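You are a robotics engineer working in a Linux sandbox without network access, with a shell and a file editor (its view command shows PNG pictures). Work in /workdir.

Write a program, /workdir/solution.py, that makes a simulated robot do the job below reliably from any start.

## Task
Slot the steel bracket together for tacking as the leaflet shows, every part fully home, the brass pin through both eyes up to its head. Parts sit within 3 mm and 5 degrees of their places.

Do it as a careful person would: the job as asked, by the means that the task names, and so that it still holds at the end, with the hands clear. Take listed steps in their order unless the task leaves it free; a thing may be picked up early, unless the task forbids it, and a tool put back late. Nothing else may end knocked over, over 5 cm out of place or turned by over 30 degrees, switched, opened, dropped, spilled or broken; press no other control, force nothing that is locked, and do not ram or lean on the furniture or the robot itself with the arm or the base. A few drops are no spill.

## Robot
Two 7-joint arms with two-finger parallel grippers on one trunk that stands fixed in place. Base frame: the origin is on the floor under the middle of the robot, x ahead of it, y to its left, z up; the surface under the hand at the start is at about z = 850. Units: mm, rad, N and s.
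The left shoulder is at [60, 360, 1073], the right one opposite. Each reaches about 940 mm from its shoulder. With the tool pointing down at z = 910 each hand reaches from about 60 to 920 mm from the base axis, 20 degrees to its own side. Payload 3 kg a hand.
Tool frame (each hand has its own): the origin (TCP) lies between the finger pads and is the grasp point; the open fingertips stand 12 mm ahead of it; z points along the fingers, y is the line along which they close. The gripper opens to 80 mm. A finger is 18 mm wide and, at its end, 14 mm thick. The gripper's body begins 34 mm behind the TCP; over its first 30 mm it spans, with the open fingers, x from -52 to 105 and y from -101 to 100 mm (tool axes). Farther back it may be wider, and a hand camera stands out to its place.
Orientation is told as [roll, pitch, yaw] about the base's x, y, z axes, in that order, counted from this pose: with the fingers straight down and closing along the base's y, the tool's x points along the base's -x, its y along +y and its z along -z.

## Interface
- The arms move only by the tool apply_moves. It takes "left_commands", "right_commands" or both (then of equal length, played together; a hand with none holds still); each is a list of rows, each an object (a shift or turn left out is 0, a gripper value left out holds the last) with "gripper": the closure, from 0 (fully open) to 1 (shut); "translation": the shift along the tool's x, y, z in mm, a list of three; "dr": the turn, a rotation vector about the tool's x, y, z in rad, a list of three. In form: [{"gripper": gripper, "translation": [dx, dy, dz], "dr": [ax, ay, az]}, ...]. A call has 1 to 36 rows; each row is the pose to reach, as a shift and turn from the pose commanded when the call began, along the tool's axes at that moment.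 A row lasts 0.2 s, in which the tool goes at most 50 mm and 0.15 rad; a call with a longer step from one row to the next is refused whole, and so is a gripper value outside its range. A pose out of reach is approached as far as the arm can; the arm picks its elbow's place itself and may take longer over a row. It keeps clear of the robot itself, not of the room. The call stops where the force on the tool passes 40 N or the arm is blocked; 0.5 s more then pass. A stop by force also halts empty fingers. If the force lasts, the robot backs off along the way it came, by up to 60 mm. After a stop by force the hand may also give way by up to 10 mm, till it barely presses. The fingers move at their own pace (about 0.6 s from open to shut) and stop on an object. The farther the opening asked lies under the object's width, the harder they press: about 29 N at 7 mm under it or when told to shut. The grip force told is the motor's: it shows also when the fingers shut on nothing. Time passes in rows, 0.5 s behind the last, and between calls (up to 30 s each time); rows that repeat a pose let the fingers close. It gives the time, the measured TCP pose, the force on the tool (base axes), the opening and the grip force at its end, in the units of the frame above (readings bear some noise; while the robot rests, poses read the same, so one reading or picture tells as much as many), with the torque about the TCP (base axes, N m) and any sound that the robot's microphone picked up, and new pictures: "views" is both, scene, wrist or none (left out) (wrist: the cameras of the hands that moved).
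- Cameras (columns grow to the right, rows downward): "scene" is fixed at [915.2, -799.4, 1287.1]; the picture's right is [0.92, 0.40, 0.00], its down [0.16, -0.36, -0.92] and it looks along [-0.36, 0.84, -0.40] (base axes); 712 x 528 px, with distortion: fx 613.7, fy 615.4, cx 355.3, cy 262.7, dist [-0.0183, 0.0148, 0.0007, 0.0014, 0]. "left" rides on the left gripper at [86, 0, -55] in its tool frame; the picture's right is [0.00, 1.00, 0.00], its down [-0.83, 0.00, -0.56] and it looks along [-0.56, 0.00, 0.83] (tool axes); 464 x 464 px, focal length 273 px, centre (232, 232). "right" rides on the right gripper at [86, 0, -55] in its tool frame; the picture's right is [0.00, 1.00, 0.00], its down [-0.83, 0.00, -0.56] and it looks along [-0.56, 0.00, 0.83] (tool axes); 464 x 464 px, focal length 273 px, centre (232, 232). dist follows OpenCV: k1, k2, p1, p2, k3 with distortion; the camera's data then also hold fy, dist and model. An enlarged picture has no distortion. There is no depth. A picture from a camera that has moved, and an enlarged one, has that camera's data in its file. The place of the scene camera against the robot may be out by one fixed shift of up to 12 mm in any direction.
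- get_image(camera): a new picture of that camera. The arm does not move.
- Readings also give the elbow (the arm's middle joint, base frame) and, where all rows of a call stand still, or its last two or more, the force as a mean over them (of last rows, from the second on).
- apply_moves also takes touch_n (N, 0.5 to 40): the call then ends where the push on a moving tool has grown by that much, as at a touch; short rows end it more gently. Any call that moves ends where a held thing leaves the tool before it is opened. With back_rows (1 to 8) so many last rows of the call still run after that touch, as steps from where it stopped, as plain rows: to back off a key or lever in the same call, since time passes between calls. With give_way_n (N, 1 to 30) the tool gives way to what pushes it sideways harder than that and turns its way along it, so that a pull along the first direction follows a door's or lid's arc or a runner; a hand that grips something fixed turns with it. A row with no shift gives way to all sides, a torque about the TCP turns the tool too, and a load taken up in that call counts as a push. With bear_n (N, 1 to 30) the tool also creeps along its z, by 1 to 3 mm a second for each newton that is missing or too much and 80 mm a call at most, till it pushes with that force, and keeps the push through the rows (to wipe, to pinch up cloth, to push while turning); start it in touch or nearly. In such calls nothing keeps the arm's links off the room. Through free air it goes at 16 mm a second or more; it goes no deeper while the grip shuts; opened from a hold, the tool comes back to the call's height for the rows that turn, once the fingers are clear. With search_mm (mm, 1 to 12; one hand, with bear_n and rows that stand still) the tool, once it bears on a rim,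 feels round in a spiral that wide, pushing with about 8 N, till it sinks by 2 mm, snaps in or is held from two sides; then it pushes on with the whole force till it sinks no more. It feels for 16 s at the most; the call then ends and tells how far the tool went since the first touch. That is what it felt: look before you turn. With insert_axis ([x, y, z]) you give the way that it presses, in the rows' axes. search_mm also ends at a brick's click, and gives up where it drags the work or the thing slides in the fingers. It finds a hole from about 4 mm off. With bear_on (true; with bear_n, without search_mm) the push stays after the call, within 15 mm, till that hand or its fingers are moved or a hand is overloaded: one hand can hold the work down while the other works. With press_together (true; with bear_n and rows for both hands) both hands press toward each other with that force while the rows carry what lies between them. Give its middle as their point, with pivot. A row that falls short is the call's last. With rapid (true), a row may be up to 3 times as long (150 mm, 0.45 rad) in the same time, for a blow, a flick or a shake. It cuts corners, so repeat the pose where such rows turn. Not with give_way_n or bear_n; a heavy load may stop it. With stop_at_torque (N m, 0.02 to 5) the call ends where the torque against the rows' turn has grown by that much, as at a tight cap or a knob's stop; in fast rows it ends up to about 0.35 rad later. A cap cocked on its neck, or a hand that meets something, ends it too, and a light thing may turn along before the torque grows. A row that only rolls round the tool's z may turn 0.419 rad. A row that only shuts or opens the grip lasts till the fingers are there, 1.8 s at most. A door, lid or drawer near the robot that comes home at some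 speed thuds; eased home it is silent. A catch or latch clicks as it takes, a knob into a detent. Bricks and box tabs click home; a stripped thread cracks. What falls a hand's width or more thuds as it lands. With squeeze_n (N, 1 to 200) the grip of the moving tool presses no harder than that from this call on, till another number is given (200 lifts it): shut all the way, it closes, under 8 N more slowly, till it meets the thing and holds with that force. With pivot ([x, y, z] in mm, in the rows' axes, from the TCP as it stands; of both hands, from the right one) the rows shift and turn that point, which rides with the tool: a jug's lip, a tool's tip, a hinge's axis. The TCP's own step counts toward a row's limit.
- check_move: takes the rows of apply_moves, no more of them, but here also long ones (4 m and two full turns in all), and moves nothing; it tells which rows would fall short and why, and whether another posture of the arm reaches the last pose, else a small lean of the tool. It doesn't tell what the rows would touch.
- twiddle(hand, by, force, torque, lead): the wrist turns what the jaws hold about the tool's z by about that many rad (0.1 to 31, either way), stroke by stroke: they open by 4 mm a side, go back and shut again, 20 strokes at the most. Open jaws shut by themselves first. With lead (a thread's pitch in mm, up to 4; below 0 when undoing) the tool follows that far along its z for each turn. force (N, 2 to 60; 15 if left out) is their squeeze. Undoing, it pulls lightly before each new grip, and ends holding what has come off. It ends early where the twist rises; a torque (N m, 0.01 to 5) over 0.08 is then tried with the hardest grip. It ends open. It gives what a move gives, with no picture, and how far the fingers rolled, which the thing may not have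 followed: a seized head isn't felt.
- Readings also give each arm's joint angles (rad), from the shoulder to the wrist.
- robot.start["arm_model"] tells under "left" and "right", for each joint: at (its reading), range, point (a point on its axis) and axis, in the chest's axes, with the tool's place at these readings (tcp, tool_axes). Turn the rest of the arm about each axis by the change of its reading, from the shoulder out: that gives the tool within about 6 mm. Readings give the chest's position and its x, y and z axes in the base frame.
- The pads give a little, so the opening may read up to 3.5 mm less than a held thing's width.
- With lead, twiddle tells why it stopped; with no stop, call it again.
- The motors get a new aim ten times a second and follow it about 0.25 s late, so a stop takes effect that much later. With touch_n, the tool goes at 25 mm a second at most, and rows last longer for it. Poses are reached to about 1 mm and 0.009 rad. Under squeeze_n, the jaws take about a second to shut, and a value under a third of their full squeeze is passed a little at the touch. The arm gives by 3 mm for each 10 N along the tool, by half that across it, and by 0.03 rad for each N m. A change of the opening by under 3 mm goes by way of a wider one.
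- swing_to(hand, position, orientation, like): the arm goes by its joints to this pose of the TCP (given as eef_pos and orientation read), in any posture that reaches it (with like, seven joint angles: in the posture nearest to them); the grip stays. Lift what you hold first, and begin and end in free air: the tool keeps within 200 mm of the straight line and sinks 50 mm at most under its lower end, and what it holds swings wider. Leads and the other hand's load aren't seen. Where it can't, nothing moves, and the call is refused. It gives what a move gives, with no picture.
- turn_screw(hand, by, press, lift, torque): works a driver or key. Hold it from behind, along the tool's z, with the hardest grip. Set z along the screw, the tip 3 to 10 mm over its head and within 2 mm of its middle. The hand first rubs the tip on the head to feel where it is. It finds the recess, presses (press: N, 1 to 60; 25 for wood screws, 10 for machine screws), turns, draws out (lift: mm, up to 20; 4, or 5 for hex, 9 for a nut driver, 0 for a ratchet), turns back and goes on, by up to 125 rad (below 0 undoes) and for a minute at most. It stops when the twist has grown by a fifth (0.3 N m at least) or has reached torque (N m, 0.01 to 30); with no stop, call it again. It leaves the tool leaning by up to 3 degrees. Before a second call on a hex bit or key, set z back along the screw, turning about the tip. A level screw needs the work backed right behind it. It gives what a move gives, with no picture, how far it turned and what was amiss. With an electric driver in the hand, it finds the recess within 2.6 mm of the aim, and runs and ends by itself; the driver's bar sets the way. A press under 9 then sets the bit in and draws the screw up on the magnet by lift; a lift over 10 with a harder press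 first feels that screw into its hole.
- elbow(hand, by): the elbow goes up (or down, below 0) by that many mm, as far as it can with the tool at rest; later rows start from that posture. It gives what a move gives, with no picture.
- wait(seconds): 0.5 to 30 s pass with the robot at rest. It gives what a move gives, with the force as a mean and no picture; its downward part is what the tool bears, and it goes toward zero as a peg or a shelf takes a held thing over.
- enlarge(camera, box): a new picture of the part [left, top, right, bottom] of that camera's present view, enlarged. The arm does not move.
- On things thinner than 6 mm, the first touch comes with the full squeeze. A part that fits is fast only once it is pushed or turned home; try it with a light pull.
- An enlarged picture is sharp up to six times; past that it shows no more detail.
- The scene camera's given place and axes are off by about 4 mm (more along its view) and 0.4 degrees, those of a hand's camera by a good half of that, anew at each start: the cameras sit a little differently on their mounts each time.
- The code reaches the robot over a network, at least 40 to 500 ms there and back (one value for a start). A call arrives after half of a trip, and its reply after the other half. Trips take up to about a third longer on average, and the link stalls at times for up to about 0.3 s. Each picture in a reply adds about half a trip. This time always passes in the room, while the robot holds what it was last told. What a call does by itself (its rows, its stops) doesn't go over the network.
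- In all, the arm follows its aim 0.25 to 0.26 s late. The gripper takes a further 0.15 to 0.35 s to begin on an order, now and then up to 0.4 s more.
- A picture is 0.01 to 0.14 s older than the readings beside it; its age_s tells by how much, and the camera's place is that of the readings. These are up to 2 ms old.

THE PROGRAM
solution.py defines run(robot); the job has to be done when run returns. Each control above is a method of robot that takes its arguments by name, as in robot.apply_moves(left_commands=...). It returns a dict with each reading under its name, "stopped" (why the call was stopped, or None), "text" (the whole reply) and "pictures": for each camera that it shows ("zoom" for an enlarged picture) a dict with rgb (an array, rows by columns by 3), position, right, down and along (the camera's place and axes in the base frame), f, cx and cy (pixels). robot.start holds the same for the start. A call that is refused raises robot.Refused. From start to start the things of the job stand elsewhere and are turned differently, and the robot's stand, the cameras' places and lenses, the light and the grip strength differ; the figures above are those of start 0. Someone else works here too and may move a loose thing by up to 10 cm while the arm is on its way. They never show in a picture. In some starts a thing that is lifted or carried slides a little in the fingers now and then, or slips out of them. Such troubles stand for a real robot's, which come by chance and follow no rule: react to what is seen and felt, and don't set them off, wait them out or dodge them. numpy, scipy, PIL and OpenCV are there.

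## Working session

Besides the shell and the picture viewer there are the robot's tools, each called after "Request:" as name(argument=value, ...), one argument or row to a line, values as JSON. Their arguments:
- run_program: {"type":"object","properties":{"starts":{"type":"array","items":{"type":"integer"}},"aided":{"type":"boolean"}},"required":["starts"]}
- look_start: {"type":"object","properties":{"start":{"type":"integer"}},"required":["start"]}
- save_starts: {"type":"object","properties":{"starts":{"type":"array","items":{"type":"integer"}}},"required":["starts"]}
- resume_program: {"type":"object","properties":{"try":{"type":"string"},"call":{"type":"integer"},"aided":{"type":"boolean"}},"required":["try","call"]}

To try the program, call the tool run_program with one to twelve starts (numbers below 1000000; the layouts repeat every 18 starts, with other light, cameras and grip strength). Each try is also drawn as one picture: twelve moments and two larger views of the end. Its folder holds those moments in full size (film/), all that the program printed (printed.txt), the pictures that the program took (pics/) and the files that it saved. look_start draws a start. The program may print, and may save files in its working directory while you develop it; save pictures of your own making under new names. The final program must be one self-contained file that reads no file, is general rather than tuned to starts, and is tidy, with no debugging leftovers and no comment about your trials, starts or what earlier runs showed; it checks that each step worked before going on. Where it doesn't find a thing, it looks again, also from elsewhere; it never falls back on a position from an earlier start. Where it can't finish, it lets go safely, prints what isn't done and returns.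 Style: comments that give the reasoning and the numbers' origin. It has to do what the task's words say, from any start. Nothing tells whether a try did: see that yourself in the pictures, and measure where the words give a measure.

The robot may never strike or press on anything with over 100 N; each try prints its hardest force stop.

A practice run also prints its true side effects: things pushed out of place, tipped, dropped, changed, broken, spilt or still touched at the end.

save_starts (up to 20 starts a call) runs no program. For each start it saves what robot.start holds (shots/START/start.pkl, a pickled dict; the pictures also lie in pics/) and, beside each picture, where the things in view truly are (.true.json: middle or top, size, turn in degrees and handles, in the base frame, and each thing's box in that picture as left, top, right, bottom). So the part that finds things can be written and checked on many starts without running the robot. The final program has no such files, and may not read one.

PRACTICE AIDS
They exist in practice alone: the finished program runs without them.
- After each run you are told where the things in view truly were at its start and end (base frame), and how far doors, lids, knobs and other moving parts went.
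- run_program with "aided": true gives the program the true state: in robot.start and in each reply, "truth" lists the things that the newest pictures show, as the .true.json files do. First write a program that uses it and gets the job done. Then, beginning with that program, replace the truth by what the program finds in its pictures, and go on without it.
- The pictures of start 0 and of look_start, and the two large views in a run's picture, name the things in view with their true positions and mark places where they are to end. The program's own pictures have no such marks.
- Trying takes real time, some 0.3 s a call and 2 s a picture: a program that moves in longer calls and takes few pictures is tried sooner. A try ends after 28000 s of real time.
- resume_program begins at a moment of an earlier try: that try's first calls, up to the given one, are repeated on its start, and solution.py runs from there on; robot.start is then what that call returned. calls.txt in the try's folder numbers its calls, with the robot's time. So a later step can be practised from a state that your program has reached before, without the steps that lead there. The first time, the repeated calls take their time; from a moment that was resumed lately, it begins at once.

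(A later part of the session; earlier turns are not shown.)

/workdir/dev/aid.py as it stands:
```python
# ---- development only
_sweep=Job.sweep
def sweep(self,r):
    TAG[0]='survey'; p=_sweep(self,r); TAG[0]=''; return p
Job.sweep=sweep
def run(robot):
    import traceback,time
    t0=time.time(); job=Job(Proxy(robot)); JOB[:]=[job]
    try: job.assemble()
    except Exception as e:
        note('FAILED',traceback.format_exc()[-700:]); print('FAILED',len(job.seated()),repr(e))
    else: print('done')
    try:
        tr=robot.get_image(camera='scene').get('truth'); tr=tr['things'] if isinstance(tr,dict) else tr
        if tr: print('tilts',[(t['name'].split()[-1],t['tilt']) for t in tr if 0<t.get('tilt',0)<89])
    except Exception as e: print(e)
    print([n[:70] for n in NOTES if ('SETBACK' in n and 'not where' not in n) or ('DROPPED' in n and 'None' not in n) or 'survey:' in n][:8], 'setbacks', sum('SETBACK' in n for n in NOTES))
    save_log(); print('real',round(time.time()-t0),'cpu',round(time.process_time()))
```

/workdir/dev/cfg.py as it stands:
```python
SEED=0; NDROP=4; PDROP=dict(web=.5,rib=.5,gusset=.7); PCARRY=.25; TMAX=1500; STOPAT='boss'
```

Request:
run_program(
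  starts=[57,62,64,66,70,63,75,80],
  aided=true,
)

```text
start 57: the program ran to its end; ended at 1055 s after 343 calls; force stops 0; side effects: none; picture: runs/022_start57/film.png
truly, at the start (base frame, mm): slotted foot plate middle [613.0, -326.0, 854.0], turned -132.0 degrees; long web middle [391.0, -118.0, 894.0], turned -44.0 degrees; toe gusset middle [482.0, -206.0, 888.0], turned -44.0 degrees; eye lug middle [544.0, -140.0, 888.0], turned -44.0 degrees; bolt boss middle [683.0, -264.0, 869.0], turned -160.0 degrees; long web middle [423.0, -86.0, 894.0], turned -44.0 degrees; toe gusset middle [513.0, -173.0, 888.0], turned -44.0 degrees; eye lug middle [575.0, -108.0, 888.0], turned -44.0 degrees; bolt boss middle [708.0, -115.0, 861.0], turned -64.0 degrees; cross rib middle [454.0, -53.0, 887.0], turned -44.0 degrees; cross rib middle [485.0, -21.0, 887.0], turned -44.0 degrees; cross rib middle [517.0, 11.0, 887.0], turned -44.0 degrees; slotted deck middle [565.0, 62.0, 876.0], turned -44.0 degrees; brass lining pin middle [678.0, 11.0, 872.0], turned 46.0 degrees; bracket leaflet middle [870.0, 49.0, 983.0], turned -45.0 degrees; plate rack board middle [525.0, -45.0, 862.0], turned -44.0 degrees
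truly, at the end (base frame, mm): slotted foot plate middle [613.0, -326.0, 854.0], turned -132.0 degrees; long web middle [599.0, -314.0, 883.0], turned -132.0 degrees; toe gusset middle [568.0, -376.0, 876.0], turned -132.0 degrees; eye lug middle [543.0, -141.0, 888.0], turned -44.0 degrees; bolt boss middle [720.0, -209.0, 861.0], turned -161.0 degrees; long web middle [626.0, -338.0, 883.0], turned -132.0 degrees; toe gusset middle [657.0, -276.0, 876.0], turned 48.0 degrees; eye lug middle [574.0, -109.0, 888.0], turned -44.0 degrees; bolt boss middle [708.0, -115.0, 861.0], turned -64.0 degrees; cross rib middle [642.0, -293.0, 883.0], turned 138.0 degrees; cross rib middle [584.0, -359.0, 883.0], turned -42.0 degrees; cross rib middle [613.0, -326.0, 883.0], turned -42.0 degrees; slotted deck middle [564.0, 61.0, 876.0], turned -44.0 degrees; brass lining pin middle [677.0, 10.0, 872.0], turned -131.0 degrees; clamp screw middle [831.0, -442.0, 948.0], turned to -240.0 degrees (shut -1440.0, open 1440.0); clamp pad middle [828.0, -445.0, 904.0], slid to -1.2 (shut -7.0, open 7.0)
truly, parts that move: clamp screw turns from -1440 (shut) to 1440 (open) degrees: -240 at the start, -240 to -240 on the way, -240 at the end; clamp pad slides from -7 (shut) to 7 (open) mm: -1.2 at the start, -1.2 to -1.2 on the way, -1.2 at the end; clamp arm slides from -20 (shut) to 60 (open) mm: 0.5 at the start, 0.5 to 0.5 on the way, 0.5 at the end
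FAILED 7 RuntimeError('stop')
tilts []
[] setbacks 6
real 1809 cpu 292

start 62: the program ran to its end; ended at 1764 s after 579 calls; force stops 1, the hardest at 40 N; side effects: none; picture: runs/022_start62/film.png
truly, at the start (base frame, mm): slotted foot plate middle [607.0, -323.0, 854.0], turned -124.0 degrees; long web middle [400.0, -110.0, 894.0], turned -45.0 degrees; toe gusset middle [489.0, -199.0, 888.0], turned -45.0 degrees; eye lug middle [552.0, -134.0, 888.0], turned -45.0 degrees; bolt boss middle [587.0, -254.0, 869.0], turned 47.0 degrees; long web middle [431.0, -78.0, 894.0], turned -45.0 degrees; toe gusset middle [520.0, -167.0, 888.0], turned -45.0 degrees; eye lug middle [583.0, -103.0, 888.0], turned -45.0 degrees; bolt boss middle [680.0, -133.0, 861.0], turned -130.0 degrees; cross rib middle [463.0, -46.0, 887.0], turned -45.0 degrees; cross rib middle [495.0, -14.0, 887.0], turned -45.0 degrees; cross rib middle [527.0, 18.0, 887.0], turned -45.0 degrees; slotted deck middle [576.0, 67.0, 876.0], turned -45.0 degrees; brass lining pin middle [688.0, 14.0, 872.0], turned 45.0 degrees; plate rack board middle [534.0, -39.0, 862.0], turned -45.0 degrees; clamp screw middle [831.0, -442.0, 948.0], turned to -240.0 degrees (shut -1440.0, open 1440.0)
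truly, at the end (base frame, mm): slotted foot plate middle [607.0, -323.0, 854.0], turned -124.0 degrees; long web middle [622.0, -333.0, 883.0], turned -124.0 degrees; toe gusset middle [645.0, -267.0, 876.0], turned 56.0 degrees; eye lug middle [552.0, -134.0, 888.0], turned -45.0 degrees; bolt boss middle [490.0, -288.0, 861.0], turned 45.0 degrees; long web middle [592.0, -312.0, 883.0], turned -124.0 degrees; toe gusset middle [569.0, -378.0, 876.0], turned -124.0 degrees; eye lug middle [584.0, -102.0, 888.0], turned -45.0 degrees; bolt boss middle [680.0, -133.0, 861.0], turned -130.0 degrees; cross rib middle [632.0, -286.0, 883.0], turned -34.0 degrees; cross rib middle [583.0, -359.0, 883.0], turned 146.0 degrees; cross rib middle [607.0, -323.0, 883.0], turned -34.0 degrees; brass lining pin middle [688.0, 14.0, 872.0], turned 44.0 degrees; clamp screw middle [831.0, -442.0, 948.0], turned to -240.0 degrees (shut -1440.0, open 1440.0); clamp pad middle [827.0, -445.0, 904.0], slid to -1.2 (shut -7.0, open 7.0); clamp arm middle [864.0, -408.0, 914.0], slid to 0.5 (shut -20.0, open 60.0)
truly, parts that move: clamp screw turns from -1440 (shut) to 1440 (open) degrees: -240 at the start, -240 to -240 on the way, -240 at the end; clamp pad slides from -7 (shut) to 7 (open) mm: -1.2 at the start, -1.2 to -1.2 on the way, -1.2 at the end; clamp arm slides from -20 (shut) to 60 (open) mm: 0.5 at the start, 0.5 to 0.5 on the way, 0.5 at the end
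FAILED 7 RuntimeError('stop')
tilts []
[] setbacks 12
real 2871 cpu 535

start 64: the program ran to its end; ended at 5399 s after 1094 calls; force stops 15, the hardest at 40 N; side effects: none; picture: runs/022_start64/film.png
truly, at the start (base frame, mm): slotted foot plate middle [804.0, -104.0, 854.0], turned 138.0 degrees; long web middle [422.0, -81.0, 894.0], turned -43.0 degrees; toe gusset middle [515.0, -166.0, 888.0], turned -43.0 degrees; eye lug middle [575.0, -100.0, 888.0], turned -43.0 degrees; bolt boss middle [775.0, -35.0, 869.0], turned 157.0 degrees; long web middle [453.0, -48.0, 894.0], turned -43.0 degrees; toe gusset middle [545.0, -133.0, 888.0], turned -43.0 degrees; eye lug middle [606.0, -67.0, 888.0], turned -43.0 degrees; bolt boss middle [658.0, 175.0, 861.0], turned -148.0 degrees; cross rib middle [483.0, -15.0, 887.0], turned -43.0 degrees; cross rib middle [514.0, 18.0, 887.0], turned -43.0 degrees; cross rib middle [545.0, 51.0, 887.0], turned -43.0 degrees; slotted deck middle [592.0, 102.0, 876.0], turned -43.0 degrees; brass lining pin middle [706.0, 54.0, 872.0], turned 47.0 degrees; plate rack board middle [554.0, -5.0, 862.0], turned -43.0 degrees; clamp screw middle [866.0, -407.0, 948.0], turned to -240.0 degrees (shut -1440.0, open 1440.0)
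truly, at the end (base frame, mm): slotted foot plate middle [704.0, -216.0, 854.0], turned 138.0 degrees; long web middle [692.0, -229.0, 883.0], turned -42.0 degrees; toe gusset middle [515.0, -167.0, 888.0], turned -43.0 degrees; eye lug middle [575.0, -100.0, 888.0], turned -43.0 degrees; bolt boss middle [449.0, -209.0, 861.0], turned -146.0 degrees; long web middle [716.0, -202.0, 883.0], turned -42.0 degrees; toe gusset middle [546.0, -134.0, 888.0], turned -43.0 degrees; eye lug middle [606.0, -67.0, 888.0], turned -43.0 degrees; bolt boss middle [658.0, 175.0, 861.0], turned -148.0 degrees; cross rib middle [643.0, -162.0, 883.0], turned -107.0 degrees; cross rib middle [517.0, -3.0, 878.0], turned -34.0 degrees; cross rib middle [737.0, -245.0, 883.0], turned -132.0 degrees; slotted deck middle [592.0, 102.0, 876.0], turned -43.0 degrees; brass lining pin middle [706.0, 53.0, 872.0], turned 46.0 degrees; clamp screw middle [866.0, -407.0, 948.0], turned to -240.0 degrees (shut -1440.0, open 1440.0); table clamp middle [963.0, -310.0, 911.0], turned -135.0 degrees
truly, parts that move: clamp screw turns from -1440 (shut) to 1440 (open) degrees: -240 at the start, -240 to -240 on the way, -240 at the end; clamp pad slides from -7 (shut) to 7 (open) mm: -1.2 at the start, -1.2 to -1.2 on the way, -1.2 at the end; clamp arm slides from -20 (shut) to 60 (open) mm: 0.5 at the start, 0.5 to 0.5 on the way, 0.5 at the end
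FAILED 3 Trouble('no hand gets at a fallen rib')
tilts [('clamp', 6)]
['[284] SETBACK no hand gets at a fallen rib', '[288] SETBACK no hand gets at a fallen rib', '[292] SETBACK no hand gets at a fallen rib', '[296] SETBACK no hand gets at a fallen rib', '[300] SETBACK no hand gets at a fallen rib', '[304] SETBACK no hand gets at a fallen rib', '[308] SETBACK no hand gets at a fallen rib', '[312] SETBACK no hand gets at a fallen rib'] setbacks 15
real 9377 cpu 3068

start 66: the program ran to its end; ended at 1611 s after 475 calls; force stops 1, the hardest at 40 N; side effects: none; picture: runs/022_start66/film.png
truly, at the start (base frame, mm): slotted foot plate middle [709.0, -337.0, 854.0], turned -154.0 degrees; long web middle [438.0, -127.0, 894.0], turned -46.0 degrees; toe gusset middle [526.0, -218.0, 888.0], turned -46.0 degrees; eye lug middle [590.0, -155.0, 888.0], turned -46.0 degrees; bolt boss middle [721.0, -66.0, 873.0], turned 58.0 degrees; long web middle [471.0, -96.0, 894.0], turned -46.0 degrees; toe gusset middle [558.0, -187.0, 888.0], turned -46.0 degrees; eye lug middle [622.0, -124.0, 888.0], turned -46.0 degrees; bolt boss middle [775.0, -262.0, 869.0], turned 111.0 degrees; cross rib middle [503.0, -65.0, 887.0], turned -46.0 degrees; cross rib middle [536.0, -34.0, 887.0], turned -46.0 degrees; cross rib middle [568.0, -2.0, 887.0], turned -46.0 degrees; slotted deck middle [618.0, 46.0, 876.0], turned -46.0 degrees; brass lining pin middle [729.0, -8.0, 872.0], turned 44.0 degrees; plate rack board middle [574.0, -59.0, 862.0], turned -46.0 degrees; clamp screw middle [866.0, -477.0, 948.0], turned to -240.0 degrees (shut -1440.0, open 1440.0)
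truly, at the end (base frame, mm): slotted foot plate middle [690.0, -304.0, 854.0], turned -154.0 degrees; long web middle [682.0, -288.0, 883.0], turned 26.0 degrees; toe gusset middle [630.0, -333.0, 876.0], turned -154.0 degrees; eye lug middle [590.0, -155.0, 888.0], turned -46.0 degrees; bolt boss middle [721.0, -66.0, 873.0], turned 58.0 degrees; long web middle [698.0, -320.0, 883.0], turned 26.0 degrees; toe gusset middle [750.0, -274.0, 876.0], turned 26.0 degrees; eye lug middle [622.0, -124.0, 888.0], turned -46.0 degrees; bolt boss middle [731.0, -160.0, 861.0], turned 112.0 degrees; cross rib middle [690.0, -304.0, 883.0], turned -64.0 degrees; cross rib middle [651.0, -323.0, 883.0], turned -64.0 degrees; cross rib middle [730.0, -285.0, 883.0], turned 116.0 degrees; slotted deck middle [618.0, 46.0, 876.0], turned -46.0 degrees; brass lining pin middle [729.0, -9.0, 872.0], turned 44.0 degrees; table clamp middle [963.0, -380.0, 911.0], turned -135.0 degrees; clamp arm middle [900.0, -444.0, 914.0], slid to 0.6 (shut -20.0, open 60.0)
truly, parts that move: clamp screw turns from -1440 (shut) to 1440 (open) degrees: -240 at the start, -240 to -240 on the way, -240 at the end; clamp arm slides from -20 (shut) to 60 (open) mm: 0.5 at the start, 0.5 to 0.6 on the way, 0.6 at the end; clamp pad slides from -7 (shut) to 7 (open) mm: -1.2 at the start, -1.2 to -1.2 on the way, -1.2 at the end
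FAILED 7 RuntimeError('stop')
tilts [('boss', 5), ('clamp', 6)]
['[81] DROPPED rib [535.0 -34.0 974.5] stopped in row 6 (right hand): th'] setbacks 4
real 2717 cpu 475

start 70: the program ran to its end; ended at 2178 s after 601 calls; force stops 2, the hardest at 40 N; side effects: none; picture: runs/022_start70/film.png
truly, at the start (base frame, mm): slotted foot plate middle [721.0, -233.0, 854.0], turned -94.0 degrees; long web middle [435.0, -74.0, 894.0], turned -45.0 degrees; toe gusset middle [524.0, -163.0, 888.0], turned -45.0 degrees; eye lug middle [587.0, -99.0, 888.0], turned -45.0 degrees; bolt boss middle [370.0, -88.0, 862.0], turned -45.0 degrees; long web middle [467.0, -42.0, 894.0], turned -45.0 degrees; toe gusset middle [556.0, -132.0, 888.0], turned -45.0 degrees; eye lug middle [619.0, -67.0, 888.0], turned -45.0 degrees; bolt boss middle [698.0, -176.0, 869.0], turned 111.0 degrees; cross rib middle [499.0, -11.0, 887.0], turned -45.0 degrees; cross rib middle [530.0, 21.0, 887.0], turned -45.0 degrees; cross rib middle [562.0, 53.0, 887.0], turned -45.0 degrees; slotted deck middle [612.0, 103.0, 876.0], turned -45.0 degrees; brass lining pin middle [724.0, 50.0, 872.0], turned 45.0 degrees; bracket leaflet middle [905.0, 85.0, 983.0], turned -45.0 degrees; plate rack board middle [569.0, -4.0, 862.0], turned -45.0 degrees
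truly, at the end (base frame, mm): slotted foot plate middle [681.0, -238.0, 854.0], turned -129.0 degrees; long web middle [695.0, -249.0, 883.0], turned -129.0 degrees; toe gusset middle [524.0, -164.0, 888.0], turned -45.0 degrees; eye lug middle [587.0, -99.0, 888.0], turned -45.0 degrees; bolt boss middle [370.0, -88.0, 862.0], turned -45.0 degrees; long web middle [686.0, -196.0, 861.0], turned -124.0 degrees; toe gusset middle [556.0, -132.0, 888.0], turned -45.0 degrees; eye lug middle [619.0, -67.0, 888.0], turned -45.0 degrees; bolt boss middle [711.0, -80.0, 861.0], turned 110.0 degrees; cross rib middle [498.0, -11.0, 887.0], turned -45.0 degrees; cross rib middle [530.0, 21.0, 887.0], turned -45.0 degrees; cross rib middle [562.0, 53.0, 887.0], turned -45.0 degrees; slotted deck middle [611.0, 102.0, 876.0], turned -45.0 degrees; brass lining pin middle [723.0, 49.0, 872.0], turned 45.0 degrees; plate rack board middle [569.0, -4.0, 862.0], turned -45.0 degrees; bracket leaflet middle [905.0, 85.0, 983.0], turned -45.0 degrees
truly, parts that move: clamp screw turns from -1440 (shut) to 1440 (open) degrees: -240 at the start, -240 to -240 on the way, -240 at the end; clamp pad slides from -7 (shut) to 7 (open) mm: -1.2 at the start, -1.2 to -1.2 on the way, -1.2 at the end; clamp arm slides from -20 (shut) to 60 (open) mm: 0.5 at the start, 0.5 to 0.6 on the way, 0.6 at the end
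FAILED 1 Trouble('no hand gets at a fallen web')
tilts []
['[26] DROPPED web [665.2 -232.4 994.0] stopped in row 16 (right hand): ', '[40] SETBACK the web does not go home', '[53] SETBACK the web does not go home', '[66] SETBACK the web does not go home', '[79] SETBACK the web does not go home', '[92] SETBACK the web does not go home', '[105] SETBACK the web does not go home', '[118] SETBACK the web does not go home'] setbacks 15
real 4917 cpu 731

start 63: the program ran to its end; ended at 17442 s after 2697 calls; force stops 0; side effects: none; picture: runs/022_start63/film.png
truly, at the start (base frame, mm): slotted foot plate middle [800.0, -143.0, 854.0], turned -9.0 degrees; long web middle [449.0, -46.0, 894.0], turned -44.0 degrees; toe gusset middle [540.0, -133.0, 888.0], turned -44.0 degrees; eye lug middle [602.0, -68.0, 888.0], turned -44.0 degrees; bolt boss middle [744.0, -233.0, 862.0], turned -7.0 degrees; long web middle [481.0, -13.0, 894.0], turned -44.0 degrees; toe gusset middle [571.0, -101.0, 888.0], turned -44.0 degrees; eye lug middle [633.0, -35.0, 888.0], turned -44.0 degrees; bolt boss middle [816.0, -89.0, 869.0], turned 86.0 degrees; cross rib middle [512.0, 19.0, 887.0], turned -44.0 degrees; cross rib middle [543.0, 51.0, 887.0], turned -44.0 degrees; cross rib middle [575.0, 84.0, 887.0], turned -44.0 degrees; slotted deck middle [623.0, 134.0, 876.0], turned -44.0 degrees; brass lining pin middle [736.0, 83.0, 872.0], turned 46.0 degrees; plate rack board middle [583.0, 27.0, 862.0], turned -44.0 degrees; teaching monitor middle [843.0, 610.0, 1219.0], turned to 0.0 degrees (shut -8.0, open 3.0)
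truly, at the end (base frame, mm): slotted foot plate middle [407.0, -235.0, 854.0], turned -20.0 degrees; long web middle [421.0, -79.0, 861.0], turned -42.0 degrees; toe gusset middle [540.0, -133.0, 888.0], turned -44.0 degrees; eye lug middle [602.0, -68.0, 888.0], turned -44.0 degrees; bolt boss middle [565.0, -432.0, 862.0], turned -59.0 degrees; long web middle [481.0, -13.0, 894.0], turned -44.0 degrees; toe gusset middle [571.0, -101.0, 888.0], turned -44.0 degrees; eye lug middle [633.0, -35.0, 888.0], turned -44.0 degrees; bolt boss middle [375.0, -121.0, 862.0], turned 39.0 degrees; cross rib middle [512.0, 19.0, 887.0], turned -44.0 degrees; cross rib middle [543.0, 51.0, 887.0], turned -44.0 degrees; cross rib middle [574.0, 84.0, 887.0], turned -44.0 degrees; slotted deck middle [623.0, 134.0, 876.0], turned -44.0 degrees; brass lining pin middle [736.0, 83.0, 872.0], turned 46.0 degrees; plate rack board middle [583.0, 27.0, 862.0], turned -44.0 degrees
truly, parts that move: teaching monitor turns from -8 (shut) to 3 (open) degrees: 0 at the start, 0 to 0 on the way, 0 at the end; clamp screw turns from -1440 (shut) to 1440 (open) degrees: -240 at the start, -240 to -240 on the way, -240 at the end; clamp pad slides from -7 (shut) to 7 (open) mm: -1.2 at the start, -1.2 to -1.2 on the way, -1.2 at the end; clamp arm slides from -20 (shut) to 60 (open) mm: 0.5 at the start, 0.5 to 0.5 on the way, 0.5 at the end
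FAILED 0 Trouble('the left arm did not get there (the arm fell short)')
tilts [('boss', 56)]
['[69] survey: the left arm did not get there (the arm fell short)', '[109] survey: a web is not to be seen', '[149] survey: a web is not to be seen', '[149] SETBACK a web is not to be seen', '[189] survey: a web is not to be seen', '[229] survey: a web is not to be seen', '[269] survey: a web is not to be seen', '[269] SETBACK a web is not to be seen'] setbacks 15
real 26578 cpu 13016

start 75: the program ran to its end; ended at 1441 s after 434 calls; force stops 0; side effects: none; picture: runs/022_start75/film.png
truly, at the start (base frame, mm): slotted foot plate middle [613.0, -326.0, 854.0], turned -132.0 degrees; long web middle [391.0, -118.0, 894.0], turned -44.0 degrees; toe gusset middle [482.0, -206.0, 888.0], turned -44.0 degrees; eye lug middle [544.0, -140.0, 888.0], turned -44.0 degrees; bolt boss middle [683.0, -264.0, 869.0], turned -160.0 degrees; long web middle [423.0, -86.0, 894.0], turned -44.0 degrees; toe gusset middle [513.0, -173.0, 888.0], turned -44.0 degrees; eye lug middle [575.0, -108.0, 888.0], turned -44.0 degrees; bolt boss middle [708.0, -115.0, 861.0], turned -64.0 degrees; cross rib middle [454.0, -53.0, 887.0], turned -44.0 degrees; cross rib middle [485.0, -21.0, 887.0], turned -44.0 degrees; cross rib middle [517.0, 11.0, 887.0], turned -44.0 degrees; slotted deck middle [565.0, 62.0, 876.0], turned -44.0 degrees; brass lining pin middle [678.0, 11.0, 872.0], turned 46.0 degrees; plate rack board middle [525.0, -45.0, 862.0], turned -44.0 degrees; bracket leaflet middle [870.0, 49.0, 983.0], turned -45.0 degrees
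truly, at the end (base frame, mm): slotted foot plate middle [613.0, -326.0, 854.0], turned -132.0 degrees; long web middle [626.0, -338.0, 883.0], turned -132.0 degrees; toe gusset middle [568.0, -375.0, 876.0], turned -132.0 degrees; eye lug middle [559.0, -124.0, 888.0], turned -46.0 degrees; bolt boss middle [720.0, -200.0, 861.0], turned -162.0 degrees; long web middle [600.0, -314.0, 883.0], turned -132.0 degrees; toe gusset middle [658.0, -276.0, 876.0], turned 48.0 degrees; eye lug middle [591.0, -92.0, 888.0], turned -46.0 degrees; bolt boss middle [708.0, -115.0, 861.0], turned -64.0 degrees; cross rib middle [613.0, -326.0, 883.0], turned -42.0 degrees; cross rib middle [642.0, -293.0, 883.0], turned -42.0 degrees; cross rib middle [584.0, -358.0, 883.0], turned 138.0 degrees; slotted deck middle [582.0, 76.0, 876.0], turned -45.0 degrees; brass lining pin middle [697.0, 25.0, 872.0], turned -134.0 degrees; clamp screw middle [831.0, -442.0, 948.0], turned to -240.0 degrees (shut -1440.0, open 1440.0); clamp pad middle [828.0, -445.0, 904.0], slid to -1.2 (shut -7.0, open 7.0)
truly, parts that move: clamp screw turns from -1440 (shut) to 1440 (open) degrees: -240 at the start, -240 to -240 on the way, -240 at the end; clamp pad slides from -7 (shut) to 7 (open) mm: -1.2 at the start, -1.2 to -1.2 on the way, -1.2 at the end; clamp arm slides from -20 (shut) to 60 (open) mm: 0.5 at the start, 0.5 to 0.5 on the way, 0.5 at the end
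FAILED 7 RuntimeError('stop')
tilts []
['[125] SETBACK no hand can bring a gusset to its seat', '[129] SETBACK no hand can bring a gusset to its seat'] setbacks 6
real 2557 cpu 553

start 80: the program ran to its end; ended at 2773 s after 726 calls; force stops 17, the hardest at 40 N; side effects: none; picture: runs/022_start80/film.png
truly, at the start (base frame, mm): slotted foot plate middle [607.0, -323.0, 854.0], turned -124.0 degrees; long web middle [400.0, -110.0, 894.0], turned -45.0 degrees; toe gusset middle [489.0, -199.0, 888.0], turned -45.0 degrees; eye lug middle [552.0, -134.0, 888.0], turned -45.0 degrees; bolt boss middle [587.0, -254.0, 869.0], turned 47.0 degrees; long web middle [431.0, -78.0, 894.0], turned -45.0 degrees; toe gusset middle [520.0, -167.0, 888.0], turned -45.0 degrees; eye lug middle [583.0, -103.0, 888.0], turned -45.0 degrees; bolt boss middle [680.0, -133.0, 861.0], turned -130.0 degrees; cross rib middle [463.0, -46.0, 887.0], turned -45.0 degrees; cross rib middle [495.0, -14.0, 887.0], turned -45.0 degrees; cross rib middle [527.0, 18.0, 887.0], turned -45.0 degrees; slotted deck middle [576.0, 67.0, 876.0], turned -45.0 degrees; brass lining pin middle [688.0, 14.0, 872.0], turned 45.0 degrees; plate rack board middle [534.0, -39.0, 862.0], turned -45.0 degrees; bracket leaflet middle [870.0, 49.0, 983.0], turned -45.0 degrees
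truly, at the end (base frame, mm): slotted foot plate middle [607.0, -323.0, 854.0], turned -124.0 degrees; long web middle [622.0, -333.0, 883.0], turned -124.0 degrees; toe gusset middle [488.0, -199.0, 888.0], turned -45.0 degrees; eye lug middle [551.0, -135.0, 888.0], turned -45.0 degrees; bolt boss middle [501.0, -279.0, 861.0], turned 47.0 degrees; long web middle [592.0, -313.0, 883.0], turned -124.0 degrees; toe gusset middle [520.0, -167.0, 888.0], turned -45.0 degrees; eye lug middle [583.0, -103.0, 888.0], turned -45.0 degrees; bolt boss middle [680.0, -133.0, 861.0], turned -130.0 degrees; cross rib middle [464.0, -48.0, 887.0], turned -45.0 degrees; cross rib middle [632.0, -287.0, 883.0], turned -34.0 degrees; cross rib middle [531.0, 22.0, 900.0], turned -45.0 degrees; slotted deck middle [576.0, 67.0, 876.0], turned -45.0 degrees; brass lining pin middle [688.0, 14.0, 872.0], turned -119.0 degrees; table clamp middle [928.0, -345.0, 911.0], turned -135.0 degrees; bracket leaflet middle [870.0, 49.0, 983.0], turned -45.0 degrees
truly, parts that move: clamp screw turns from -1440 (shut) to 1440 (open) degrees: -240 at the start, -240 to -240 on the way, -240 at the end; clamp pad slides from -7 (shut) to 7 (open) mm: -1.2 at the start, -1.2 to -1.2 on the way, -1.2 at the end
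FAILED 3 Trouble('no hand can bring a rib to its seat')
tilts [('clamp', 6)]
['[148] SETBACK no hand can bring a rib to its seat', '[152] SETBACK no hand can bring a rib to its seat', '[179] SETBACK no hand can bring a rib to its seat', '[183] SETBACK no hand can bring a rib to its seat', '[187] SETBACK no hand can bring a rib to its seat', '[191] SETBACK no hand can bring a rib to its seat', '[195] SETBACK no hand can bring a rib to its seat', '[199] SETBACK no hand can bring a rib to its seat'] setbacks 15
real 4195 cpu 933
```

```bash
cd /workdir/dev; wc -l p[0-9]_*.py rec.py aid.py inj.py cfg.py mk.sh; cat mk.sh
```

```text
   195 p1_geom.py
   132 p2_models.py
   248 p3_vision.py
   192 p4_find.py
   228 p5_arm.py
   266 p6_plan.py
   361 p7_bench.py
   538 p8_job.py
    34 rec.py
    18 aid.py
    32 inj.py
     1 cfg.py
     1 mk.sh
  2246 total
cd /workdir/dev; cat p[0-9]_*.py rec.py "$@" > ../solution.py; python3 -m py_compile ../solution.py
```

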